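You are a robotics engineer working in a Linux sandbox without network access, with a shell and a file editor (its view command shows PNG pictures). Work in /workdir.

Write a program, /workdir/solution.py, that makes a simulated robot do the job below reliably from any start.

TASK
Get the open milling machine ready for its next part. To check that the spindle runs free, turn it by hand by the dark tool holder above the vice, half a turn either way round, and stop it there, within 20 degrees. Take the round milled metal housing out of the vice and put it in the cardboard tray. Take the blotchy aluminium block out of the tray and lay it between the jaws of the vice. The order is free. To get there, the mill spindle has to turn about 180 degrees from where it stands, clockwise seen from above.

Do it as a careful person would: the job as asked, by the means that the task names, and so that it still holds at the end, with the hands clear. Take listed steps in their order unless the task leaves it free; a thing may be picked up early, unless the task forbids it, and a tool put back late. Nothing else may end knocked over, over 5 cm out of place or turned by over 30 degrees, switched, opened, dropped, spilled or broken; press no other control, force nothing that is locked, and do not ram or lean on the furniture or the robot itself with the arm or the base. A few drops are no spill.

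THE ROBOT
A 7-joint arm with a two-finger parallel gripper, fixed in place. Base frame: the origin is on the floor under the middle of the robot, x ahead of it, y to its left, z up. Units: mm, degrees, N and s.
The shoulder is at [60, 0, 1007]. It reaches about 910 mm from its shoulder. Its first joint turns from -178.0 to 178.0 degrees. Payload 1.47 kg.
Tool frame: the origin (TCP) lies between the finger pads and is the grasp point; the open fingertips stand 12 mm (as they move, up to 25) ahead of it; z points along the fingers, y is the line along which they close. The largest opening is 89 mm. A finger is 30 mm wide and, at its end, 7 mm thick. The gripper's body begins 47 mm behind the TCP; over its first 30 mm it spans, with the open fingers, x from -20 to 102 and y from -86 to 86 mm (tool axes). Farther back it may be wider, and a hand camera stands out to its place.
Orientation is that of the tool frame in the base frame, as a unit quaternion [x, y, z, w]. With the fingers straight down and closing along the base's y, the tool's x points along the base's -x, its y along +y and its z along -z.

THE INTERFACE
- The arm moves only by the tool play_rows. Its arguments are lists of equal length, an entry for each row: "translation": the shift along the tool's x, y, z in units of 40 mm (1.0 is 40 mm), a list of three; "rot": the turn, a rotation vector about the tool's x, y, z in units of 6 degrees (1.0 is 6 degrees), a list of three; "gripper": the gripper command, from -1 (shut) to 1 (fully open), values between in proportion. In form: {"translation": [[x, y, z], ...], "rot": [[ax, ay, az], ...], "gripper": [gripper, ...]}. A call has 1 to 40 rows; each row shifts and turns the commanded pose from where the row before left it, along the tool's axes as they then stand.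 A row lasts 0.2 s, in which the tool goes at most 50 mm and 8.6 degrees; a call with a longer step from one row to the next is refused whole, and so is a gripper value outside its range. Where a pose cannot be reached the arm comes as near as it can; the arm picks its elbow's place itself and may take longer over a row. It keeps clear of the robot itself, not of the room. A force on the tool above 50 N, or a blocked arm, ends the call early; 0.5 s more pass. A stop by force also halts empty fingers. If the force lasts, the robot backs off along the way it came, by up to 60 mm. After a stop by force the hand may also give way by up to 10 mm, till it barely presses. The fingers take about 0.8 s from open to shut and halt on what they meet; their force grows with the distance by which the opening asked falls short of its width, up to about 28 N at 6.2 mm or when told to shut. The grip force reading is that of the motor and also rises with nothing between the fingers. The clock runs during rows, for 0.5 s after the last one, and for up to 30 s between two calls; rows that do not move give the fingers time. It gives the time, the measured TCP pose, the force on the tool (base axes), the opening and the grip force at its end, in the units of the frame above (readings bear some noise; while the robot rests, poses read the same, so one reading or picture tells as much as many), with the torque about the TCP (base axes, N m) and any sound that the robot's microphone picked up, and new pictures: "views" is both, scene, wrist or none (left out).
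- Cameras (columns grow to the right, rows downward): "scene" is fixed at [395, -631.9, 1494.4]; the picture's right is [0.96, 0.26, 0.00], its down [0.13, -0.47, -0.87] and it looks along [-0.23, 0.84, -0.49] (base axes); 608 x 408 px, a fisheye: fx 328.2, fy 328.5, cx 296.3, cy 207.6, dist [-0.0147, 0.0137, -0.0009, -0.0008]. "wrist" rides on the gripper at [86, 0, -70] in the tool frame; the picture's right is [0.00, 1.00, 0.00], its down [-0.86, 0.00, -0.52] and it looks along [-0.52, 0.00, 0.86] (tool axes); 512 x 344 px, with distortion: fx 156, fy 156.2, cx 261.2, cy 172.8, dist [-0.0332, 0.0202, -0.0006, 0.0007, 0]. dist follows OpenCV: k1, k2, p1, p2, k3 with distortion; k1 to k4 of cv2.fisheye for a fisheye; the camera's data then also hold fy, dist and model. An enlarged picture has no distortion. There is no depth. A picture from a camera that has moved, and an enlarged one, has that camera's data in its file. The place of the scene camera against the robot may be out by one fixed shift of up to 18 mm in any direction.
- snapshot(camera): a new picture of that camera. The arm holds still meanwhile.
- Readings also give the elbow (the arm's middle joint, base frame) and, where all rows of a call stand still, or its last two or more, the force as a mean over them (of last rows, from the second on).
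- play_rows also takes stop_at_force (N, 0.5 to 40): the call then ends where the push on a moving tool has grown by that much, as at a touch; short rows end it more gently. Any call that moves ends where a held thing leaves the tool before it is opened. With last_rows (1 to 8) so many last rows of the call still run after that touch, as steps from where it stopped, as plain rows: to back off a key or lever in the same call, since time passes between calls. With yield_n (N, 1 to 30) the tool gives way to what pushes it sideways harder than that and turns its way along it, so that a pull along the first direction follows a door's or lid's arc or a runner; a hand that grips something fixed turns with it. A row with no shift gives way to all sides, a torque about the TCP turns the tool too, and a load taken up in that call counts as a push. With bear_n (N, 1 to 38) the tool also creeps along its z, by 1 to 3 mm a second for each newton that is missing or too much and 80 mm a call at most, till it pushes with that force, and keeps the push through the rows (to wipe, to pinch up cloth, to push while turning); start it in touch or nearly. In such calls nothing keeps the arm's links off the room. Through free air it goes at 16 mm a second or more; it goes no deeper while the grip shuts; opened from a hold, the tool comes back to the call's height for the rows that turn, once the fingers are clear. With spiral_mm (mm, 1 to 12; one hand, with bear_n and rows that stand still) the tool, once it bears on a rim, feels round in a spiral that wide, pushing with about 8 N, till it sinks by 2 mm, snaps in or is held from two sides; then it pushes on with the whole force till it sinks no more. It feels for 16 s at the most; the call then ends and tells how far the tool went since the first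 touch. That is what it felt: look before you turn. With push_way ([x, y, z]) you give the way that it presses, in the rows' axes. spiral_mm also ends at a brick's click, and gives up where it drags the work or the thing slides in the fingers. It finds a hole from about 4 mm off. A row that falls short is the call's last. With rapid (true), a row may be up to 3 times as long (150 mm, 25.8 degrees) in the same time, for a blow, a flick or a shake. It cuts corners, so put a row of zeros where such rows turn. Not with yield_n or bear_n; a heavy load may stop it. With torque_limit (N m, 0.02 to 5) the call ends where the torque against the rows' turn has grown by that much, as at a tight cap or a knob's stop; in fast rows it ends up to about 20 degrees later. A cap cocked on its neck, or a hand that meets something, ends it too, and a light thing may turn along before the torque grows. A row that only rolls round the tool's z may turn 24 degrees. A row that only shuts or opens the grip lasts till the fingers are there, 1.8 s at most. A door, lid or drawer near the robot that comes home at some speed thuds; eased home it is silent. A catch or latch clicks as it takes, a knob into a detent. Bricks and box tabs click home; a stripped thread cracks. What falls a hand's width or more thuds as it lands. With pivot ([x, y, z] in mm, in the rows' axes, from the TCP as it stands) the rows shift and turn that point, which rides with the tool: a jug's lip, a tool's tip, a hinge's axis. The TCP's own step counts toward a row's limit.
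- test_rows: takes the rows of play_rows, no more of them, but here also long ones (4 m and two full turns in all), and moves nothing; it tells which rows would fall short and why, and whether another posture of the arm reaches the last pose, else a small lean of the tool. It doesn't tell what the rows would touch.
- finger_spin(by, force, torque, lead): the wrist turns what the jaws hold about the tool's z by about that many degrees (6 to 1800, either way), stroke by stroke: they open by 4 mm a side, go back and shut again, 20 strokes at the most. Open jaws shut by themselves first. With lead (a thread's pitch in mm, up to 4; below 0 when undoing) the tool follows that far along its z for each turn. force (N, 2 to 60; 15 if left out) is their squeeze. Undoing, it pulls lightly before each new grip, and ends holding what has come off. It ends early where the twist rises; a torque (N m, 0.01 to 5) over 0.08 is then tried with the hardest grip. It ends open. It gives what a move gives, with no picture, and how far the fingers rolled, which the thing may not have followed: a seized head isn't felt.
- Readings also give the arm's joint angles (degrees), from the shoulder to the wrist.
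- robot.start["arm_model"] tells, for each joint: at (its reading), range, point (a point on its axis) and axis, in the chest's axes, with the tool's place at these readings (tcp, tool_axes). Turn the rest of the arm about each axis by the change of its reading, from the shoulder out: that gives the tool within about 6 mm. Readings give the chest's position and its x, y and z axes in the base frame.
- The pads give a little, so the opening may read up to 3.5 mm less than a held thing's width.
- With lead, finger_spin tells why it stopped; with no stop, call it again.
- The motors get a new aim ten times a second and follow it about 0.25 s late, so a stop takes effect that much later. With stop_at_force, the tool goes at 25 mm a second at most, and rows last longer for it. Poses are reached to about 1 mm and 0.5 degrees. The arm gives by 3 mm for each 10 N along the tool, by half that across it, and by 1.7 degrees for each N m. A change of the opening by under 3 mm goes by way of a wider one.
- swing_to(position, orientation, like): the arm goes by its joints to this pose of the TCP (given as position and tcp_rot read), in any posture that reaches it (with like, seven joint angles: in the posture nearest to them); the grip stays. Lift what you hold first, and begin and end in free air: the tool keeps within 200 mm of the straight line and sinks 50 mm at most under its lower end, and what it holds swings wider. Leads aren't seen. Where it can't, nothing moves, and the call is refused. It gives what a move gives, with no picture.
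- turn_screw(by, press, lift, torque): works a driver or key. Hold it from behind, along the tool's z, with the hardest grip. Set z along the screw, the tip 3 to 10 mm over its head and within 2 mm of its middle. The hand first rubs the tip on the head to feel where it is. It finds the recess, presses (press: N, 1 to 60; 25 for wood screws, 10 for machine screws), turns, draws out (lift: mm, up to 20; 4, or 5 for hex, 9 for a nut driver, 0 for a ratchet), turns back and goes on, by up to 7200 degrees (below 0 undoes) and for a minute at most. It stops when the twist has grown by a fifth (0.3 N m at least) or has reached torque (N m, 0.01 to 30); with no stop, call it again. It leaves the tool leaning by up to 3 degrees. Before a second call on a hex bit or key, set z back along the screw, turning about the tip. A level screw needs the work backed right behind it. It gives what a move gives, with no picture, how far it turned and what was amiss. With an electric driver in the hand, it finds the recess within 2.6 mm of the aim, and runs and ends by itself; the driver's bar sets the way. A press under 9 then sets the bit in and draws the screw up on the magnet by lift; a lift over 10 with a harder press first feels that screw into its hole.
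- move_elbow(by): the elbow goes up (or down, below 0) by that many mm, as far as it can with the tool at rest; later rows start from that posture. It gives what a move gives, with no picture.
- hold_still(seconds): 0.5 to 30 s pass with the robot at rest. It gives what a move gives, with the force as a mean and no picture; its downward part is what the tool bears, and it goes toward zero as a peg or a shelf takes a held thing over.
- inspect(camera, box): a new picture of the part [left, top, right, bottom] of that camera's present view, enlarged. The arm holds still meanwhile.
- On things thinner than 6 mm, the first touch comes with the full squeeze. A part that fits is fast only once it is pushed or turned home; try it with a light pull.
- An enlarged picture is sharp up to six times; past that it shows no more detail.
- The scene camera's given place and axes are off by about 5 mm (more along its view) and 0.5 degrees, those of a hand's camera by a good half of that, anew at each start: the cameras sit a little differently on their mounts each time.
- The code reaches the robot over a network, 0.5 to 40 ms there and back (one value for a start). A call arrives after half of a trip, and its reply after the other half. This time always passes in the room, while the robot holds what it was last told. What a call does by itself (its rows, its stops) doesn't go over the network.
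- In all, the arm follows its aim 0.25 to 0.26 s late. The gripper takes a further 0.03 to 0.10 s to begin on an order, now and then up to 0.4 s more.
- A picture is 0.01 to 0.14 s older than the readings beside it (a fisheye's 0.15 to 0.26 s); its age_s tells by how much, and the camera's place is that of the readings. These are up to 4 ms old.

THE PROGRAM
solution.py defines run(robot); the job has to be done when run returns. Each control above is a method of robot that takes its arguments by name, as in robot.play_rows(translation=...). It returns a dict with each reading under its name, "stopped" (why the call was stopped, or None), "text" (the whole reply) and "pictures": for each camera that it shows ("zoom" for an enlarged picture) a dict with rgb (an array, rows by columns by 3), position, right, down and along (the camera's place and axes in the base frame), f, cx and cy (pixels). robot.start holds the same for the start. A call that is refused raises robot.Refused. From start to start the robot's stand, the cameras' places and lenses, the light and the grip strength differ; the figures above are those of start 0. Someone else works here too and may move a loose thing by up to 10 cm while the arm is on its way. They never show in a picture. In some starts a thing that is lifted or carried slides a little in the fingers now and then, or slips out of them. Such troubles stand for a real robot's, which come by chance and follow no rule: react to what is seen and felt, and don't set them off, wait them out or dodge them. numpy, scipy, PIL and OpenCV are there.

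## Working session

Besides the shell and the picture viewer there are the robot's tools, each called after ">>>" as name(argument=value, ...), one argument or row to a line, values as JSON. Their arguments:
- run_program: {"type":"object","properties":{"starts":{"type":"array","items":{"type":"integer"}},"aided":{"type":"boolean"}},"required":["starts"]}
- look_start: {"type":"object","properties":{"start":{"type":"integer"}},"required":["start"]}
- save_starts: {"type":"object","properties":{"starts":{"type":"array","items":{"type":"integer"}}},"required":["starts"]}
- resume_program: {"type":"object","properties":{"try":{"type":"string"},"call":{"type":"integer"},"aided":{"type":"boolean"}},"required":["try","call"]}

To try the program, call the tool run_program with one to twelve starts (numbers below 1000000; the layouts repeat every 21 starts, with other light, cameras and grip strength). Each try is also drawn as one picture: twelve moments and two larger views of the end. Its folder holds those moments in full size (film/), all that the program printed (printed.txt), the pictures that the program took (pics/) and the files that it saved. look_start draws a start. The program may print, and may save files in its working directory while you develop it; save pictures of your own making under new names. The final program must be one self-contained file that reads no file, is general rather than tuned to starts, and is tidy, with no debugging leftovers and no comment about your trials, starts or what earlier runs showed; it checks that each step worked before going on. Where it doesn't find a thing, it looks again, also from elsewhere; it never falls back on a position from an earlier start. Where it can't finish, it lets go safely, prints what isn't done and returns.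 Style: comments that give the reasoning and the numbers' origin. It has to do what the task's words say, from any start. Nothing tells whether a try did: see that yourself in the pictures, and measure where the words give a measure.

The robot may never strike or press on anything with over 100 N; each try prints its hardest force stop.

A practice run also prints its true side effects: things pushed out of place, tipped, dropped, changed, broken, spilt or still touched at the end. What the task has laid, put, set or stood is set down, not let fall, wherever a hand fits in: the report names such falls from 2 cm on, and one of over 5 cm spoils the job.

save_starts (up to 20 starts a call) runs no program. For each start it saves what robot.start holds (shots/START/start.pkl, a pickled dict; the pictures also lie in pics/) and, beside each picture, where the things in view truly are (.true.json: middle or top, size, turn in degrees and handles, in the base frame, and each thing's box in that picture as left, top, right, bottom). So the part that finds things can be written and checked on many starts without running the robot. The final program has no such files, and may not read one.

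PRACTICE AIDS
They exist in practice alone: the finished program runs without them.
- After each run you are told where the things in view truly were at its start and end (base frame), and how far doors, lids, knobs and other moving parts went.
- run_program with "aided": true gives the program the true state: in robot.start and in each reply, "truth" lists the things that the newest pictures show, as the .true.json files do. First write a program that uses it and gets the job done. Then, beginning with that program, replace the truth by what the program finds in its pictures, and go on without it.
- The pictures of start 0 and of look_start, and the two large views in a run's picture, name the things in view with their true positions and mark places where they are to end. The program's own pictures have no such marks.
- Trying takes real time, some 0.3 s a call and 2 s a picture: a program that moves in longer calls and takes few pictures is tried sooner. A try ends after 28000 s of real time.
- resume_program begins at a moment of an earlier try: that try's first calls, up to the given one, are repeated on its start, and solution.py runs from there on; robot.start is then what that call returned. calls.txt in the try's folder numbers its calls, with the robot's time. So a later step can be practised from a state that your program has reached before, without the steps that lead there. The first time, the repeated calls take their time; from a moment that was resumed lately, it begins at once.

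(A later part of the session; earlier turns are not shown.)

```bash
cd /workdir && sed -n 1,420p solution.py
```

```text
"""Get the milling machine ready: turn the spindle, unload the vice, load it.

Everything is found with the hand camera.  Lengths are in mm and angles in
degrees, in the base frame unless said otherwise.  The sizes below describe the
things themselves and serve to recognise them; no place is assumed.
"""
from collections.abc import Sequence
from contextlib import suppress
from dataclasses import dataclass
from itertools import combinations, product

import cv2
import numpy as np
from scipy import fft, ndimage
from scipy.optimize import least_squares
from scipy.spatial.transform import Rotation

UP = np.array([0.0, 0.0, 1.0])

# The vice, in its own frame: origin on the bed midway between the jaws, first
# axis from the fixed jaw to the moving one, second axis to the left.
JAW_GAP, JAW_WIDTH, JAW_HEIGHT = 70.0, 100.0, 10.0
FIXED_JAW_DEPTH, MOVING_JAW_DEPTH = 36.0, 42.0
SCREW_SPACING, SCREW_RADIUS = 60.0, 4.5     # two dark hex sockets in the fixed jaw
SCREW_SETBACK = 52.0                        # from the middle of the gap
WORK_HEIGHTS = (820.0, 1060.0)              # range in which a work surface is sought

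TRAY_WIDTH, TRAY_DEPTH = 200.0, 49.0        # inside
CUTTER_RADIUS, FLUTES, FLUTE_LEAD = 5.0, 3, 54.4    # a 30 degree helix advances 54.4 mm a turn
NUT_RADIUS, NUT_GRIP_HEIGHT = 20.0, 15.0    # the tool holder's lowest ring, 25 mm high
CLIPPED = 245                               # within its grain of 255, a colour may be out of range
FAINT_EDGE = 0.05                           # an edge changes the brightness by 5 % a mm or more
SURE_FIT = 0.8                              # chance lines seldom follow this share of a part's outline
LEAST_NOVELTY = 0.15                        # share of changed pixels; grain and glints stay mostly below it
SURE_NOVELTY = 0.7                          # and never cover as much as this


class Trouble(Exception):
    """A step that cannot be completed."""


class Slipped(Trouble):
    """The part has left the fingers."""


# ---------------------------------------------------------------- geometry

def heading(azimuth):
    """Level unit vector that points towards an azimuth."""
    a = np.radians(azimuth)
    return np.array([np.cos(a), np.sin(a), 0.0])


def azimuth_of(vector):
    return float(np.degrees(np.arctan2(vector[1], vector[0])))


def wrap(angle, period=360.0):
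    return (angle + period / 2) % period - period / 2


def turn(rotation_vector):
    """Rotation matrix of a rotation vector in degrees."""
    return Rotation.from_rotvec(rotation_vector, degrees=True).as_matrix()


def turn_between(first, second):
    """Rotation vector (degrees, in the first frame's axes) from one frame to another."""
    return Rotation.from_matrix(first.T @ second).as_rotvec(degrees=True)


def pointing(azimuth, lean):
    """Tool axes: fingers leaning from straight down towards an azimuth, camera on top."""
    c, s = np.cos(np.radians(lean)), np.sin(np.radians(lean))
    x, z = heading(azimuth) * c + UP * s, heading(azimuth) * s - UP * c
    return np.column_stack([x, np.cross(z, x), z])


@dataclass
class Frame:
    """A place with a set of axes."""
    origin: np.ndarray
    axes: np.ndarray

    @classmethod
    def level(cls, origin, azimuth):
        return cls(np.array(origin, float), turn(UP * azimuth))

    @property
    def azimuth(self):
        return azimuth_of(self.axes[:, 0])

    def at(self, *local):
        """Base coordinates of one point given as x, y, z or of an array of points."""
        local = np.asarray(local if len(local) == 3 else local[0], float)
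        return self.origin + local @ self.axes.T

    def local(self, points):
        return (np.asarray(points, float) - self.origin) @ self.axes

    def relative(self, other):
        """Another frame as this one sees it."""
        return Frame(self.local(other.origin), self.axes.T @ other.axes)

    def moved(self, shift):
        return Frame(self.origin + shift, self.axes)

    def at_height(self, height):
        return self.moved(UP * (height - self.origin[2]))

    def towards(self, other, share):
        """The frame at a share of the straight way to another."""
        return Frame(self.origin + share * (other.origin - self.origin),
                     self.axes @ turn(share * turn_between(self.axes, other.axes)))

    def swung(self, centre, angle):
        """The frame turned about the upright line through a point."""
        return Frame(centre + turn(UP * angle) @ (self.origin - centre), turn(UP * angle) @ self.axes)


# ---------------------------------------------------------------- pictures

class View:
    """A picture with its camera, corrected by the mount's error (shift, then turn)."""

    def __init__(self, picture, mount_error=np.zeros(6)):
        self.picture = picture
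        self.rgb = picture["rgb"]
        axes = np.column_stack([picture[name] for name in ("right", "down", "along")])
        self.position = np.asarray(picture["position"], float) + axes @ mount_error[:3]
        self.axes = axes @ turn(mount_error[3:])
        self.focal = np.array([picture["f"], picture.get("fy", picture["f"])])
        self.centre = np.array([picture["cx"], picture["cy"]])
        self.dist = np.asarray(picture.get("dist", np.zeros(5)), float)

    def project(self, points):
        """Pixels of points; those over 70 degrees off the axis land outside the picture."""
        local = (np.asarray(points, float) - self.position) @ self.axes
        seen = local[..., 2] > 0.34 * np.linalg.norm(local, axis=-1)
        x, y = (local[..., i] / np.where(seen, local[..., 2], np.inf) for i in (0, 1))
        k1, k2, p1, p2, k3 = self.dist
        r2 = x * x + y * y
        radial = 1 + r2 * (k1 + r2 * (k2 + r2 * k3))
        bent = np.stack([x * radial + 2 * p1 * x * y + p2 * (r2 + 2 * x * x),
                         y * radial + 2 * p2 * x * y + p1 * (r2 + 2 * y * y)], -1)
        return np.where(seen[..., None], bent * self.focal + self.centre, -1e4)

    def ray(self, pixel):
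        ideal = (np.asarray(pixel, float) - self.centre) / self.focal
        x, y = cv2.undistortPoints(ideal.reshape(1, 1, 2), np.eye(3), self.dist).ravel()
        way = self.axes @ [x, y, 1.0]
        return way / np.linalg.norm(way)

    def on_level(self, way, height):
        """Where a line of sight meets the level plane at a height."""
        return self.position + way * (height - self.position[2]) / way[2]

    def sample(self, points, image=None):
        """Values of an image (the picture by default) at a 2-D array of points; NaN outside."""
        image = np.asarray(self.rgb if image is None else image, np.float32)
        pixels = self.project(points).astype(np.float32)
        values = cv2.remap(image, pixels, None, cv2.INTER_LINEAR, borderMode=cv2.BORDER_REPLICATE)
        size = np.array(image.shape[1::-1])
        values[((pixels < 0) | (pixels > size - 1)).any(-1)] = np.nan
        return values

    def log_colours(self):
        """Logarithms of the colours, in which a contrast is the same in any light."""
        return np.log(self.rgb.astype(np.float32) + 12.0)

    def shade(self):
        return self.log_colours().mean(2)

    def tints(self):
        """Log of red and of green over blue.  Most of the room is grey, so the median is the colour cast."""
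        colours = cv2.GaussianBlur(self.log_colours(), (0, 0), 1.0)
        tints = colours[..., :2] - colours[..., 2:]
        return tints - np.median(tints, (0, 1))


class Plan:
    """A square patch of a plane, on which pictures are rectified to true scale."""

    def __init__(self, frame, half, step):
        self.frame, self.step = frame, step
        self.middle = int(half / step)
        ticks = np.arange(-self.middle, self.middle + 1) * step
        x, y = np.meshgrid(ticks, ticks)
        self.points = frame.at(np.stack([x, y, np.zeros_like(x)], -1))

    def place(self, column, row):
        return self.frame.at((column - self.middle) * self.step, (row - self.middle) * self.step, 0)


def shifted(image, dx, dy):
    """The image's values at an offset from each pixel."""
    move = np.float32([[1, 0, -dx], [0, 1, -dy]])
    return cv2.warpAffine(image, move, image.shape[::-1], borderMode=cv2.BORDER_REPLICATE)


def peaks(score, least, spacing, most):
    """Columns, rows and values of the best local maxima."""
    score = np.nan_to_num(score, nan=-np.inf)
    top = (score >= ndimage.maximum_filter(score, spacing)) & (score > least)
    found = sorted(zip(score[top], *np.nonzero(top)), reverse=True)[:most]
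    return [(column, row, value) for value, row, column in found]


# ---------------------------------------------------------------- the vice

def blue_patches(view):
    """Places of blue-grey patches, the likeliest to be the vice's painted body first."""
    rgb = cv2.GaussianBlur(view.rgb.astype(np.float32), (0, 0), 1.5) + 8.0
    blueness = np.log(rgb[..., 2] / rgb[..., 0])
    blueness -= np.median(blueness)          # most of the room is grey: cancels the colour cast
    labels, count = ndimage.label(blueness > 0.16)
    found = []
    for label in range(1, count + 1):
        rows, columns = np.nonzero(labels == label)
        way = view.ray((columns.mean(), rows.mean()))
        if len(rows) < 20 or way[2] > -0.25:
            continue
        place = view.on_level(way, np.mean(WORK_HEIGHTS))
        distance = np.linalg.norm(place - view.position)
        area = len(rows) * (distance / view.focal[0]) ** 2 * (way @ view.axes[:, 2]) ** 3
        # The body's front shows some 40 cm2 of a dull blue; hoses and screens are more vivid.
        oddness = abs(np.log(area / 4000.0)) + 4 * max(0.0, blueness[rows, columns].mean() - 0.35)
        if distance < 1100 and oddness < 2.5:
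            found.append((oddness, place))
    return [place for _, place in sorted(found, key=lambda item: item[0])]


def dark_spots(view, plan):
    """Centres of socket-sized spots that are darker than all their surroundings."""
    shade = cv2.GaussianBlur(view.sample(plan.points, view.shade()), (0, 0), 1.0 / plan.step)
    reach = 1.75 * SCREW_RADIUS / plan.step
    ring = np.min([shifted(shade, *(reach * heading(a)[:2])) for a in range(0, 360, 30)], 0)
    core = cv2.GaussianBlur(shade, (0, 0), 1.5 / plan.step)
    spots = []
    for column, row, _ in peaks(ring - core, 0.1, int(reach), 30):
        # The centroid of what is darker than halfway gives a fraction of a pixel.
        ys, xs = np.mgrid[-int(reach):int(reach) + 1, -int(reach):int(reach) + 1]
        patch = cv2.getRectSubPix(shade, xs.shape, (float(column), float(row)))
        depth = (ring[row, column] - patch) / (ring[row, column] - core[row, column])
        weight = np.clip(np.nan_to_num(2 * depth - 0.5), 0, 1) * (np.hypot(xs, ys) <= reach)
        if weight.sum() > 0:
            spots.append(plan.place(column + np.average(xs, weights=weight),
                                    row + np.average(ys, weights=weight)))
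    return spots


def vice_from_screws(left, right):
    frame = Frame.level((left + right) / 2, azimuth_of(left - right) - 90)
    return Frame(frame.at(SCREW_SETBACK, 0, -JAW_HEIGHT), frame.axes)


def screws_of(vice):
    return vice.at([[-SCREW_SETBACK, side * SCREW_SPACING / 2, JAW_HEIGHT] for side in (1, -1)])


def jaw_is_plain(view, shade, vice):
    """Whether the fixed jaw's top is smooth but for two solid sockets, as lettering and buttons are not."""
    plan = Plan(Frame(screws_of(vice).mean(0), vice.axes), 45, 0.5)
    values = cv2.GaussianBlur(view.sample(plan.points, shade), (0, 0), 1.2 / plan.step)
    x, y, _ = np.moveaxis(plan.frame.local(plan.points), -1, 0)
    from_socket = np.hypot(x, np.abs(y) - SCREW_SPACING / 2) / SCREW_RADIUS
    top = (x > -13) & (x < 6) & (from_socket > 2)       # a part in the vice may overlap the rest
    roughness = np.percentile(np.nan_to_num(np.hypot(*np.gradient(values, plan.step))[top]), 80)
    contrast = (np.percentile(values[(from_socket > 1.5) & (from_socket < 2)], 20)
                - np.percentile(values[from_socket < 0.5], 80))
    return contrast > 7 * roughness                     # more than the top changes over 7 mm


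def jaw_outline_seen(view, shade, vice):
    """The share of the jaws' seven edges that show within 3.5 mm of where they belong."""
    gap, side = JAW_GAP / 2, JAW_WIDTH / 2
    front, back = -gap - FIXED_JAW_DEPTH, gap + MOVING_JAW_DEPTH
    lines = [((x, -side), (x, side), 0) for x in (front, -gap, gap)]
    lines += [((x0, y), (x1, y), 1) for y in (-side, side) for x0, x1 in ((front, -gap), (gap, back))]
    offsets, support = np.arange(-3.5, 3.6, 0.5), []
    for start, end, across in lines:
        line = np.linspace(vice.at(*start, JAW_HEIGHT), vice.at(*end, JAW_HEIGHT), 16)
        profiles = view.sample(line[:, None] + offsets[:, None] * vice.axes[:, across], shade)
        slopes = np.nan_to_num(np.gradient(profiles, offsets, axis=1))
        support.append(np.abs(np.median(slopes, 0)).max())
    return float(np.mean(np.clip(np.array(support) / FAINT_EDGE, 0, 1)))


def supposed_vices(view, near, half):
    """A vice for each pair of dark spots within half a width of a point.

    Rectified on any level plane, the screws show as two dark spots; their known
    spacing then gives the true height.  The fixed jaw faces the robot.
    """
    for pair in combinations(dark_spots(view, Plan(Frame.level(near, 0), half, half / 250)), 2):
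        scale = SCREW_SPACING / max(np.linalg.norm(pair[0] - pair[1]), 1.0)
        left, right = (view.position + (spot - view.position) * scale for spot in pair)
        yield vice_from_screws(*((left, right) if np.cross(right, left)[2] > 0 else (right, left)))


def recognise_vice(view, near):
    """The vice within 200 mm of a point, or None.  From afar all of its jaws must show."""
    shade = view.shade()
    fits = [(jaw_outline_seen(view, shade, vice), vice) for vice in supposed_vices(view, near, 200)
            if WORK_HEIGHTS[0] < vice.origin[2] < WORK_HEIGHTS[1] and jaw_is_plain(view, shade, vice)]
    seen, vice = max(fits, key=lambda fit: fit[0], default=(0, None))
    return vice if seen > 0.8 else None


def track_vice(view, known):
    """The vice as one more view places it, or None if that is not where it was seen before."""
    shade = view.shade()
    fits = [vice for vice in supposed_vices(view, screws_of(known).mean(0), 90)
            if np.linalg.norm(vice.origin - known.origin) < 40 and abs(wrap(vice.azimuth - known.azimuth)) < 8
            and jaw_outline_seen(view, shade, vice) > 0.6]      # from close by, some edges are out of view
    return min(fits, key=lambda vice: np.linalg.norm(vice.origin - known.origin), default=None)


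def calibrate(sightings, vice):
    """Fit the vice's place and the camera mount's error to the screws as seen from several sides."""
    def unpack(x):
        return Frame.level(vice.origin + x[:3], vice.azimuth + x[3]), x[4:]

    def misfit(x):
        frame, error = unpack(x)
        screws, terms = screws_of(frame), []
        for picture, pixels in sightings:
            view = View(picture, error)
            mm_per_pixel = np.linalg.norm(screws[0] - view.position) / view.focal[0]
            terms.append((view.project(screws) - pixels).ravel() * mm_per_pixel / 0.3)
        # A sighting is good to 0.3 mm; the mount is said to be off by about 3 mm and 0.3 degrees.
        return np.concatenate(terms + [error[:3] / 3.0, error[3:] / 0.3])

    fit = least_squares(misfit, np.zeros(10), loss="soft_l1")
    return *unpack(fit.x), 0.3 * float(np.sqrt(np.mean(fit.fun[:-6] ** 2)))



# ---------------------------------------------------------------- the loose parts

def arc(centre, radius, gap=0.0, depth=0.0):
    """Points and normals on a circle about a place on the first axis; the gap is where lug and cup join."""
    count = int(np.radians(360 - gap) * radius / 2.5)
    angles = gap / 2 + (360 - gap) * (np.arange(count) + 0.5) / count + (180 if centre else 0)
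    normals = np.array([heading(a) for a in angles])
    return np.hstack([np.array([centre, 0, -depth]) + radius * normals, normals])


def sides(half_length, half_width, start, end):
    """Points and normals on a rectangle's sides, from start to end mm beyond each corner."""
    rows = []
    for azimuth, distance, half in zip((0, 90, 180, 270), (half_length, half_width) * 2,
                                       (half_width, half_length) * 2):
        for along in np.arange(half + end, max(half + start, 0), -3.0):
            rows += [np.r_[distance * heading(azimuth) + along * heading(azimuth + way), heading(azimuth)]
                     for way in (90, -90)]
    return np.array(rows)


def roller(along, depth, radius, angles, end):
    """Points and normals on a 17 mm wide cylinder on its side: on both faces, and across one end (1 or -1)."""
    rims = [(along + radius * np.sin(a), 8.5 * side, radius * np.cos(a) - depth, 0, side, 0)
            for a in np.radians(angles) for side in (1, -1)]
    return np.array(rims + [(along + end * radius, y, -depth, end, 0, 0) for y in range(-7, 8, 2)])


@dataclass
class Part:
    """A part in one way of resting, in a frame whose origin is the middle of its top."""
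    name: str
    height: float
    edges: np.ndarray       # a row of place and normal for each point where an edge shows from above
    blanks: np.ndarray      # the same for points where none should: this rules out chance lines
    symmetry: int           # the least turn that leaves the outline the same
    least_fit: float        # a fit below this is taken for chance
    grip_turns: Sequence    # the directions round the part from which the hand may come
    grip_width: float       # the width across which it is best held

    @property
    def underside(self):
        return self.edges[:, :3] * [1, 1, 0] - UP * self.height

    @property
    def grip_height(self):
        """Where the fingertips go: down to the support if the part lies, to just past its middle if it stands."""
        return max(self.height / 2 - 11, 0)


def block_on_face(length, width, height, least_fit):
    """The block's top is plain and its edges end at its corners."""
    x, y = length / 2, width / 2
    blanks = [sides(x, y, 3, 12)] + [sides(x - d, y - d, -40, 0)[::3] for d in np.arange(4, y - 4, 3)]
    return Part("block", height, sides(x, y, -40, -2), np.vstack(blanks),
                symmetry=180, least_fit=least_fit, grip_turns=range(0, 360, 90), grip_width=length)


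BLOCK = block_on_face(64, 56, 19, least_fit=0.7)
# The housing is a cup, 50 mm across, with a bore in its floor and a pierced lug on its side.
# Inside it all edges run round the bore.
HOUSING = Part("housing", 17.0,
               np.vstack([arc(0, 25.2, gap=30), arc(0, 4.9, depth=8.0), arc(34, 7.1, gap=90), arc(34, 4.4)]),
               np.array([np.r_[r * heading(a), heading(a + 90)]
                         for r in range(6, 25, 2) for a in range(r, 360, 20)]),
               symmetry=360, least_fit=0.6, grip_turns=range(0, 360, 10), grip_width=50.4)
# After a fall a part may stand on its edge, the housing propped up by its lug.  From above it is
# then a mere bar, which chance lines follow more easily.
ON_EDGE = [block_on_face(64, 19, 56, least_fit=0.8), block_on_face(56, 19, 64, least_fit=0.8),
           Part("housing", 50.4, np.vstack([roller(0, 25.2, 25.2, range(-66, 67, 6), -1),
                                            roller(28.8, 43.3, 7.1, range(0, 61, 30), 1)]),
                np.vstack([sides(26, 8.5, 12, 24), sides(12, 2, -12, 0), sides(12, 4, -12, 0)]),
                symmetry=360, least_fit=0.7, grip_turns=(75, 90, 105, 255, 270, 285), grip_width=55.0)]


def flat(vectors):
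    """The first two coordinates as complex numbers."""
    return vectors[:, 0] + 1j * vectors[:, 1]


def edge_field(view, plan):
    """Edges on a plan as complex numbers: the angle is twice the normal's, the size tends to 1."""
```

```bash
cd /workdir && sed -n 420,900p solution.py
```

```text
    """Edges on a plan as complex numbers: the angle is twice the normal's, the size tends to 1."""
    colours = cv2.GaussianBlur(view.sample(plan.points, view.log_colours()), (0, 0), 0.8 / plan.step)
    down, right = np.gradient(colours, plan.step, axis=(0, 1))
    squares = np.nan_to_num(right + 1j * down) ** 2
    return (squares.mean(2) / (np.abs(squares).mean(2) + FAINT_EDGE ** 2)).astype(np.complex64)


def outline_guesses(view, part, near, half, height_range):
    """Level frames at which a part's outline runs along edges of the picture, the best first."""
    plan = Plan(Frame.level(near, 0), half + 50, 1.0)
    field = edge_field(view, plan)
    spectrum = fft.fft2(field, [fft.next_fast_len(len(field))] * 2)
    marks = np.vstack([part.edges, part.blanks])
    weights = np.r_[np.full(len(part.edges), 1 / len(part.edges)),
                    np.full(len(part.blanks), -0.5 / len(part.blanks))]
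    inner = np.linalg.norm(plan.points - near, axis=-1) <= half

    # On the plan, a part that lies nearer to the camera looks larger.  Steps of 3 % in size and
    # 4 degrees in turn keep the outline within the 1 mm or so over which an edge is spread.
    low, high = np.log((view.position[2] - near[2]) / (view.position[2] - np.array(height_range)))
    azimuths, guesses = np.arange(0, part.symmetry, 4), []
    # What lies below the part's top is seen drawn towards the camera's foot, by this share of the way.
    drawn, foot = marks[:, 2] / (marks[:, 2] - (view.position - near)[2]), complex(*(view.position - near)[:2])
    for scale in np.exp(np.linspace(low, high, 2 + int((high - low) / 0.03))):
        matches = []
        for spin in np.exp(1j * np.radians(azimuths)):
            cells = np.round(((1 - drawn) * flat(marks) * spin * scale + drawn * foot) / plan.step)
            template = np.zeros_like(spectrum)
            np.add.at(template, (cells.imag.astype(int), cells.real.astype(int)),
                      weights * (flat(marks[:, 3:]) * spin) ** 2)
            matches.append(fft.ifft2(spectrum * fft.fft2(template).conj()).real[:len(field), :len(field)])
        for column, row, value in peaks(np.max(matches, 0) * inner, 0.15, 9, 4):
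            origin = view.position + (plan.place(column, row) - view.position) / scale
            azimuth = azimuths[np.argmax([match[row, column] for match in matches])]
            guesses.append((value, Frame.level(origin, azimuth)))
    return [frame for _, frame in sorted(guesses, key=lambda item: -item[0])]


def fit_outline(view, part, frame, outermost):
    """Draw a part's outline onto the nearest edges; gives its frame and how well it fits (up to 1)."""
    colours = cv2.GaussianBlur(view.log_colours(), (0, 0), 1.0)
    for reach in (3.0, 2.5, 2.0, 1.5, 1.2, 1.0, 1.0):
        offsets = np.linspace(-reach, reach, 25)
        points, normals = frame.at(part.edges[:, :3]), part.edges[:, 3:] @ frame.axes.T
        probes = points[:, None] + offsets[:, None] * normals[:, None]
        slope = np.gradient(view.sample(probes, colours), offsets, axis=1)
        slope = np.nan_to_num(np.sqrt((slope ** 2).mean(2)))
        liking = slope * (1 - 0.5 * (offsets / reach) ** 2)
        if outermost and reach > 1.5:
            crests = slope == ndimage.maximum_filter1d(slope, 3, axis=1, mode="constant", cval=np.inf)
            clear = slope > np.maximum(FAINT_EDGE, 0.4 * slope.max(1, keepdims=True))
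            liking = liking + crests * clear * 10 * (offsets + 2 * reach)
        found = np.arange(len(probes)), liking.argmax(1)
        seen = np.clip(slope[found] / FAINT_EDGE - 0.5, 0, 1)

        # Each point belongs in the plane through the camera and the edge found beside it.
        planes = np.cross(probes[found] - view.position, np.cross(frame.axes[:, 2], normals))
        planes /= np.linalg.norm(planes, axis=1, keepdims=True)
        gaps = ((view.position - points) * planes).sum(1)
        weight = seen / (1 + (2 * gaps / reach) ** 2)
        slopes = np.hstack([planes, np.cross(points - frame.origin, planes)]) * weight[:, None]
        # Tilt shows but weakly from above: lying level counts like an edge 12 mm from the middle.
        levelling = 12.0 * np.cross(frame.axes[:, 2], UP)[:2]
        step = np.linalg.lstsq(np.vstack([slopes, 12.0 * np.eye(6)[3:5], 0.05 * np.eye(6)]),
                               np.r_[gaps * weight, levelling, np.zeros(6)], rcond=None)[0]
        frame = Frame(frame.origin + step[:3], turn(np.degrees(step[3:])) @ frame.axes)

    plan = Plan(frame, 50, 1.0)
    cells = part.blanks[:, 1::-1].T / plan.step + plan.middle
    stray = ndimage.map_coordinates(edge_field(view, plan), cells, order=1) / flat(part.blanks[:, 3:]) ** 2
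    return frame, float(np.mean(seen * (np.abs(gaps) < 0.5)) - np.clip(stray.real, 0, 1).mean())


def find_part(view, part, near, half, height_range):
    """The best frame and its fit for a part with its top within half a width of a point and a range of heights."""
    # A rim has two edges close together, so each guess is also fitted to the outermost ones.
    fits = [fit_outline(view, part, guess, outermost)
            for guess in outline_guesses(view, part, near, half, height_range)[:5] for outermost in (False, True)]
    fits = [fit for fit in fits if height_range[0] - 3 < fit[0].origin[2] < height_range[1] + 3]
    return max(fits, key=lambda fit: fit[1], default=(None, 0.0))


def change_between(before, after):
    """Round each pixel, the share that differs from an earlier picture taken from the same pose."""
    # Only detail counts, for the arm's soft shadows come and go.
    old, new = (cv2.GaussianBlur(view.shade(), (0, 0), 0.8) - cv2.GaussianBlur(view.shade(), (0, 0), 12)
                for view in (before, after))
    # Poses repeat to 1 mm and 0.5 degrees, which is 2 pixels; a part is some 20 pixels across.
    excess = np.maximum(new - ndimage.maximum_filter(old, 5), ndimage.minimum_filter(old, 5) - new)
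    return cv2.GaussianBlur(np.float32(excess > 1.6 * FAINT_EDGE), (0, 0), 5)


def novelty(changes, points):
    """How surely something has come or gone at a 2-D array of points: it must show in two views."""
    shares = np.sort([np.nan_to_num(view.sample(points, share)) for view, share in changes], 0)
    return np.sqrt(shares[-1] * shares[-2])


# ---------------------------------------------------------------- the tray

@dataclass
class Tray:
    frame: Frame            # origin in the middle of the floor, first axis along it, away from the robot
    length: float           # as far as it was seen

    def holds(self, point):
        along, across, _ = self.frame.local(point)
        return abs(along) < self.length / 2 and abs(across) < TRAY_WIDTH / 2


def cardboard(view, points):
    """Which of the points show the tray's orange-brown inside."""
    tints = np.nan_to_num(view.sample(points, view.tints()))
    # Cardboard's tints are 0.56 and 0.35.  Bright light clips red and then green, which leaves less.
    return (tints > np.where(view.sample(points)[..., :2] > CLIPPED, 0.1, [0.42, 0.22])).all(-1)


def cardboard_patches(view, height):
    """The places on a level plane covered by the largest cardboard patch and by all of them, or None."""
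    plan = Plan(Frame.level([*view.position[:2], height], 0), 2.5 * (view.position[2] - height), 2.0)
    # Buttons, hoses and reflections of the same colour are narrower than 14 mm or under 80 cm2.
    labels, _ = ndimage.label(ndimage.binary_opening(cardboard(view, plan.points), np.ones((7, 7))))
    areas = np.bincount(labels.ravel(), minlength=2)[1:] * plan.step ** 2
    if areas.max() < 8000:
        return None
    return plan.points[labels == areas.argmax() + 1], plan.points[labels > 0]


def find_tray(view, height):
    """The tray in a view from above it, or None; its known width tells the height of its rim."""
    patches = cardboard_patches(view, height)
    if patches is None:
        return None
    centre, (length, width), azimuth = cv2.minAreaRect(patches[0][:, :2].astype(np.float32))
    if width > length:
        length, width, azimuth = width, length, azimuth + 90
    scale = TRAY_WIDTH / width
    if length < 1.15 * width or not 0.6 < scale < 1.6:
        return None
    outward = azimuth_of(centre)
    strip = Frame.level([*centre, height], outward + wrap(azimuth - outward, 180))
    rim = view.position + (strip.origin - view.position) * scale
    floor = Frame(rim - UP * TRAY_DEPTH, strip.axes)
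    # The end walls are white, so the ends seen are the floor's.  The fingers may cut its picture
    # in two: whatever lies in line belongs to it.
    in_line = patches[1][np.abs(strip.local(patches[1])[:, 1]) < 0.4 * width] - view.position
    along = floor.local(view.position + in_line * (floor.origin - view.position)[2] / in_line[0, 2])[:, 0]
    return Tray(Frame(floor.at((along.min() + along.max()) / 2, 0, 0), floor.axes), np.ptp(along))


def free_spot(view, tray):
    """The place on the tray's middle line that lies farthest from whatever is in it, or None."""
    plan = Plan(tray.frame, tray.length / 2, 2.0)
    inside = (np.abs(tray.frame.local(plan.points)[..., 0]) < tray.length / 2 - 4)
    room = ndimage.distance_transform_edt(cardboard(view, plan.points) & inside)[plan.middle] * plan.step
    # 70 mm all round takes the housing's lug and the open fingers; more is no better than nearness.
    worth = np.minimum(room, 85) - 0.02 * np.linalg.norm(plan.points[plan.middle, :, :2], axis=1)
    return plan.points[plan.middle, worth.argmax()] if room[worth.argmax()] > 70 else None


def things_in(view, tray):
    """Places on the tray's floor, with room for the open fingers, about which something lies or stands."""
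    plan = Plan(tray.frame.moved(UP * 25), tray.length / 2, 2.0)      # half as high as a part on its edge
    along, across, _ = np.abs(np.moveaxis(tray.frame.local(plan.points), -1, 0))
    inside = (along < tray.length / 2 - 20) & (across < TRAY_WIDTH / 2 - 10)
    labels, count = ndimage.label(ndimage.binary_opening(inside & ~cardboard(view, plan.points), np.ones((5, 5))))
    middles = [tray.frame.local(plan.points[labels == label].mean(0)) for label in range(1, count + 1)]
    return [tray.frame.at(along, np.clip(across, -32, 32), 0) for along, across, _ in middles]


# ---------------------------------------------------------------- the spindle

@dataclass
class CutterSighting:
    eye: np.ndarray
    way: np.ndarray         # towards where the cutter vanishes behind the tool holder
    turn: float             # counter-clockwise; it repeats with each flute


def sight_cutter(view, near):
    """The golden cutter, sought on an upright plane through a point, or None."""
    facing = heading(azimuth_of(near - view.position))
    plan = Plan(Frame(near, np.column_stack([np.cross(facing, UP), UP, -facing])), 90, 0.25)
    red, green = np.moveaxis(np.nan_to_num(view.sample(plan.points, view.tints())), -1, 0)
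    labels, _ = ndimage.label((green > 0.3) & (red < 1.6 * green))     # the coolant nozzle is redder
    pitch = FLUTE_LEAD / FLUTES
    for label, (rows, _) in enumerate(ndimage.find_objects(labels), 1):
        if (rows.stop - rows.start) * plan.step < pitch + 3:
            continue
        # One pitch of the flutes, from 3 mm below the top: they make the middle line wiggle once.
        depths = np.arange(3, 3 + pitch, plan.step)
        piece = labels[rows.stop - 1 - np.round(depths / plan.step).astype(int)] == label
        if not 0.7 < piece.sum(1).mean() * plan.step / (2 * CUTTER_RADIUS) < 1.4:
            continue
        middles = piece @ np.arange(piece.shape[1]) / piece.sum(1)
        wiggle = np.mean((middles - middles.mean()) * np.exp(-2j * np.pi * depths / pitch))
        top = np.nonzero(labels[:, int(middles.mean())] == label)[0].max()
        way = plan.place(middles.mean(), top) - view.position
        return CutterSighting(view.position, way / np.linalg.norm(way), np.degrees(np.angle(wiggle)) / FLUTES)
    return None


def nut_centre(sightings, near):
    """The middle of the tool holder's nut, on the upright line that the lines of sight meet."""
    across = np.array([heading(azimuth_of(sighting.way) + 90)[:2] for sighting in sightings])
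    offsets = [(sighting.eye - near)[:2] @ normal for sighting, normal in zip(sightings, across)]
    # One view gives no distance; a weak pull towards the first guess stands in for it.
    axis = near[:2] + np.linalg.lstsq(np.vstack([across, 0.03 * np.eye(2)]), np.r_[offsets, 0, 0], rcond=None)[0]
    eye, way = sightings[-1].eye, sightings[-1].way
    lower_edge = eye + way * (np.linalg.norm(axis - eye[:2]) - NUT_RADIUS) / np.linalg.norm(way[:2])
    return np.array([*axis, lower_edge[2] + NUT_GRIP_HEIGHT])


# ---------------------------------------------------------------- the arm

FULL_OPENING = 89.0
NARROWEST_HOLD = 40.0       # parts are carried by sides that lie 50 mm apart or more
LEAN = 30.0                 # at this lean the camera looks straight down and the wrist clears the cutter
CAMERA_AHEAD = 39.0         # of the TCP, at that lean
ROW_TIME, ROW_SHIFT, ROW_TURN = 0.2, 40.0, 6.0      # the units of play_rows
SPEED, TURN_SPEED = 225.0, 38.0                     # a second: 90 % of what a row allows
# Joints 2 to 6 of two postures in one upright plane: drawn in with the hand hanging, and
# with the hand 370 mm out and leaning.  Both keep the hand low, beneath the spindle's head.
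TUCKED, READY = (-50, 0, 130, 0, 100), (-45, 0, 140, 0, 55)


def finger_reach(opening):
    """How far the fingertips stand ahead of the TCP: 12 mm when open, 25 mm when nearly shut."""
    return 25.0 - 13.0 * ((opening - 18.0) / (FULL_OPENING - 18.0)) ** 2


def hand_shape(opening):
    """Points on the hand's surface, in the tool's axes, after the gripper's given sizes."""
    tip = finger_reach(opening)
    fingers = [(x, side * (opening / 2 + thickness), z)
               for z, outer in zip(np.linspace(tip, -47, 12), np.linspace(7, 42, 12))
               for thickness in (0, outer / 2, outer) for x in (-15, -5, 5, 15) for side in (1, -1)]
    body = [(x, y, z) for x in (-20, 40, 102) for y in np.linspace(-86, 86, 9) for z in (-47, -77)]
    wrist = [(*(55 * heading(a)[:2]), z) for a in range(0, 360, 45) for z in range(-100, -340, -30)]
    return np.array(fingers + body + wrist)


class Arm:
    """Moves the hand along paths, takes its pictures and keeps watch over what it carries."""

    def __init__(self, robot):
        self.robot, self.reading = robot, robot.start
        self.opening, self.carrying = FULL_OPENING, False
        self.chest = Frame(np.array(robot.start["chest position"]), np.array(robot.start["chest axes"]).T)
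        self.shoulder = self.chest.at(robot.start["arm_model"]["point"][1])
        self.first_picture, self.mount_error = robot.start["pictures"]["wrist"], np.zeros(6)
        camera = View(self.first_picture)
        self.mount = self.pose.relative(Frame(camera.position, camera.axes))

    @property
    def pose(self):
        axes = Rotation.from_quat(self.reading["tcp_rot"]).as_matrix()
        return Frame(np.array(self.reading["position"], float), axes)

    @property
    def eye(self):
        return self.pose.at(self.mount.at(self.mount_error[:3]))

    @property
    def width(self):
        return self.reading["grip_width"]

    def bearing(self, point):
        return azimuth_of(point - self.shoulder)

    def distance(self, point):
        return np.linalg.norm((point - self.shoulder)[:2])

    def reaches(self, pose):
        """Whether the wrist, 300 mm up the hand, lies within the 635 mm of upper arm and forearm."""
        return 200 < np.linalg.norm(pose.at(0, 0, -300) - self.shoulder) < 625

    def pose_at(self, joints):
        model = self.robot.start["arm_model"]
        position, axes = np.array(model["tcp"]), np.array(model["tool_axes"]).T
        for i in reversed(range(len(joints))):
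            axis, point = np.array(model["axis"][i]), np.array(model["point"][i])
            rotation = turn(axis / np.linalg.norm(axis) * (joints[i] - model["at"][i]))
            position, axes = point + rotation @ (position - point), rotation @ axes
        return Frame(self.chest.at(position), self.chest.axes @ axes)

    def swing(self, bearing, posture, roll=0.0):
        """Go by the joints to a posture, so that the rows that follow begin from a known elbow."""
        joints = np.array([bearing, *posture, roll], float)
        way = [self.pose_at(between) for between in np.linspace(self.reading["joint angles"], joints, 12)]
        heights = [pose.origin[2] for pose in way]
        if max(heights) > max(heights[0], heights[-1]) + 30:
            # Undoing a flipped wrist would sweep the hand up into the spindle: keep to a straight line.
            self.move(way[-1])
            return
        self.swing_to(way[-1], joints)

    def swing_to(self, pose, like):
        self.reading = self.robot.swing_to(position=pose.origin.tolist(), like=list(map(float, like)),
                                           orientation=Rotation.from_matrix(pose.axes).as_quat().tolist())
        if self.reading["stopped"]:
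            raise Trouble(f"a swing was stopped: {self.reading['stopped']}")

    def untwist(self):
        """Round an upright upper arm, joints 1 and 3 trade their angles freely.

        From about a quarter turn on, drawing the hand in could tip the elbow over sideways and
        down, against the machine.  A swing on the spot takes the twist back to half of that.
        """
        joints = self.reading["joint angles"]
        if abs(joints[2]) > 85:
            twist = np.copysign(45, joints[2])
            with suppress(self.robot.Refused):
                self.swing_to(self.pose, [joints[0] + joints[2] - twist, 0, twist, *joints[3:]])

    def play(self, rows, **options):
        """Run rows of a shift and a turn each; gives why they were stopped, or None."""
        self.reading = self.robot.play_rows(
            translation=[(shift / ROW_SHIFT).tolist() for shift, _ in rows],
            rot=[(rotation / ROW_TURN).tolist() for _, rotation in rows],
            gripper=[2 * self.opening / FULL_OPENING - 1] * len(rows), **options)
        stopped = self.reading["stopped"]
        if self.carrying and stopped:
            self.reading = self.robot.hold_still(seconds=0.6)      # empty fingers need time to close
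        if self.carrying and self.width < NARROWEST_HOLD:
            self.carrying = False
            raise Slipped("the part slipped out of the fingers")
        return stopped

    def move(self, *waypoints, speed=SPEED, touch=None):
        """Go straight from one frame to the next.  With touch (N), tells whether something was met."""
        options = {"stop_at_force": touch} if touch else {}
        rows, last = [], self.pose
        # Rows go along the tool's axes, which are good to 0.5 degrees: that is 1 % of the way.
        allowance = 10 + 0.02 * np.linalg.norm(waypoints[-1].origin - last.origin)
        for goal in waypoints:
            shift, rotation = last.local(goal.origin), turn_between(last.axes, goal.axes)
            seconds = max(np.linalg.norm(shift) / speed, np.linalg.norm(rotation) / TURN_SPEED)
            count = max(1, int(np.ceil(seconds / ROW_TIME)))
            rows += [(shift @ turn(rotation * i / count) / count, rotation / count) for i in range(count)]
            last = goal
        for first in range(0, len(rows), 40):
            stopped = self.play(rows[first:first + 40], **options)
            if stopped and touch:
                return True
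            if stopped:
                raise Trouble(f"a move was stopped: {stopped}")
        if np.linalg.norm(self.pose.origin - last.origin) > allowance:
            raise Trouble("a move fell short")
        return False

    def grip(self, opening):
        """Set the fingers (0 shuts them with full force) and wait for them; gives their width."""
        self.opening, self.carrying = opening, False
        self.play([(np.zeros(3), np.zeros(3))] * 3)
        return self.width

    def snapshot(self):
        return View(self.robot.snapshot(camera="wrist")["pictures"]["wrist"], self.mount_error)

    def zoom(self, point, half):
        """An enlarged view that reaches at least half a width round a point."""
        pose, size = self.pose, np.array(self.first_picture["rgb"].shape[1::-1])
        camera = View(dict(self.first_picture, position=pose.at(self.mount.origin),
                           **dict(zip(("right", "down", "along"), (pose.axes @ self.mount.axes).T))))
        depth = max((point - camera.position) @ camera.axes[:, 2], 1.0)
        reach = size * np.clip(half * camera.focal[1] / depth / size[1], 1 / 12, 1 / 2)    # 6 times at most
        middle = np.clip(camera.project(point), reach, size - reach)
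        box = [int(edge) for edge in (*(middle - reach), *(middle + reach))]
        return View(self.robot.inspect(camera="wrist", box=box)["pictures"]["zoom"], self.mount_error)


# ---------------------------------------------------------------- the job

TRAVEL_HEIGHT = 85.0        # of the TCP over the vice's bed: a part clears the bench's things, the hand the cutter
NEAREST = 250.0             # with the TCP nearer to the shoulder, the arm folds against the robot's body
HALF_TURN = 180.0
# The fingers work the holder between these directions, counted from straight into the machine:
# farther left they meet the coolant nozzle, farther right the wrist runs out of travel.
STROKE_FROM, STROKE_TO = 6.0, -24.0
HOLDER_OPENING = 49.0       # clears the 40 mm nut and still passes the nozzle
# Places (in the vice's frame), directions and leans from which the vice's screws are sighted.
VICE_VIEWS = (((-60, -40, 70), 45, 30), ((-70, 30, 70), -35, 25), ((-70, 0, 70), 0, 22))


def attempt(step, times):
    """Run a step until it goes through.  A part that has slipped must first be found again."""
    for left in reversed(range(times)):
        try:
            return step()
        except Trouble as trouble:
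            if not left or isinstance(trouble, Slipped):
                raise
            print(f"Trying again: {trouble}")


@dataclass
class Grasp:
    pose: Frame             # of the tool
    width: float            # of the part between the fingers
    opening: float          # of the fingers on their way down


class Job:
    """The steps of the job, with what has been learnt about the room so far."""

    def __init__(self, robot):
        self.arm = Arm(robot)
        self.vice = self.nut = self.tray = self.tray_glimpse = None
        self.spot = None        # a free place in the tray
        self.things = []        # and the places in it that are taken
        self.lookouts = []      # poses, each with its view of the surroundings before anything was carried
        self.changes = []       # what has changed in these views since
        self.parts = {}         # where each part was last seen lying
        self.taken_at = None    # the tool's pose when it took the part that it holds
        self.in_hand = None     # that part's frame in the tool's axes
        self.set_down = False   # whether that part came down by hand, as against falling
        self.blocked = []       # grasps on the way to which the hand touched something
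        self.side = -1          # to which a part on its edge was last leant: 1 is right
        self.turned = 0.0       # clockwise

    # ---- finding the vice and the tray

    def vantages(self):
        """Stay, then roll the camera round the hand, then do the same from a lower place."""
        arm = self.arm
        for lower in (False, True):
            roll = arm.reading["joint angles"][6]
            if lower:
                arm.swing(arm.bearing(arm.pose.origin), TUCKED, roll)
            yield
            step = -np.copysign(70.0, roll)
            while abs(arm.reading["joint angles"][6] + step) < 165:
                arm.move(Frame(arm.pose.origin, arm.pose.axes @ turn(UP * step)))
                yield

    def survey(self):
        """Get a first sight of the vice and the tray, without leaving the free room near the robot."""
        self.vice = None
        for _ in self.vantages():
            view = self.arm.snapshot()
            patches = cardboard_patches(view, np.mean(WORK_HEIGHTS))
            if patches:
                self.tray_glimpse = patches[0].mean(0)
            for near in [] if self.vice else blue_patches(view)[:3]:
                self.vice = recognise_vice(self.arm.zoom(near, 160), near)
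                if self.vice:
                    break
            if self.vice and self.tray_glimpse is not None:
                return
        if not self.vice:
            raise Trouble("the vice was not found")

    def measure_vice(self):
        """Sight the vice from five sides, which also tells how the camera sits on the hand."""
        arm, sightings = self.arm, []

        def sight():
            view = arm.zoom(self.vice.at(-20, 0, JAW_HEIGHT), 80)
            found = track_vice(view, self.vice)
            if found:
                self.vice = found
                sightings.append((view.picture, view.project(screws_of(found))))
            return found

        arm.swing(arm.bearing(arm.pose.origin), TUCKED, arm.reading["joint angles"][6])
        self.get_ready()
        if not sight():
            raise Trouble("the vice was not confirmed from nearer by")
        # A slanting view tells the camera's offset along its own axis from the vice's height.  It
        # straightens the wrist, which flips unless the hand keeps to the arm's own plane.
        bearing = arm.bearing(arm.pose.origin)
        arm.move(Frame(self.vice.origin - 40 * heading(bearing) + 50 * UP, pointing(bearing, 60)))
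        sight()
        self.get_ready()
        for place, azimuth, lean in VICE_VIEWS:
            arm.move(Frame(self.vice.at(place), pointing(self.vice.azimuth + azimuth, lean)))
            sight()
        self.get_ready()
        vice, mount_error, misfit = calibrate(sightings, self.vice)
        if len(sightings) < 4 or misfit > 1.0:
```

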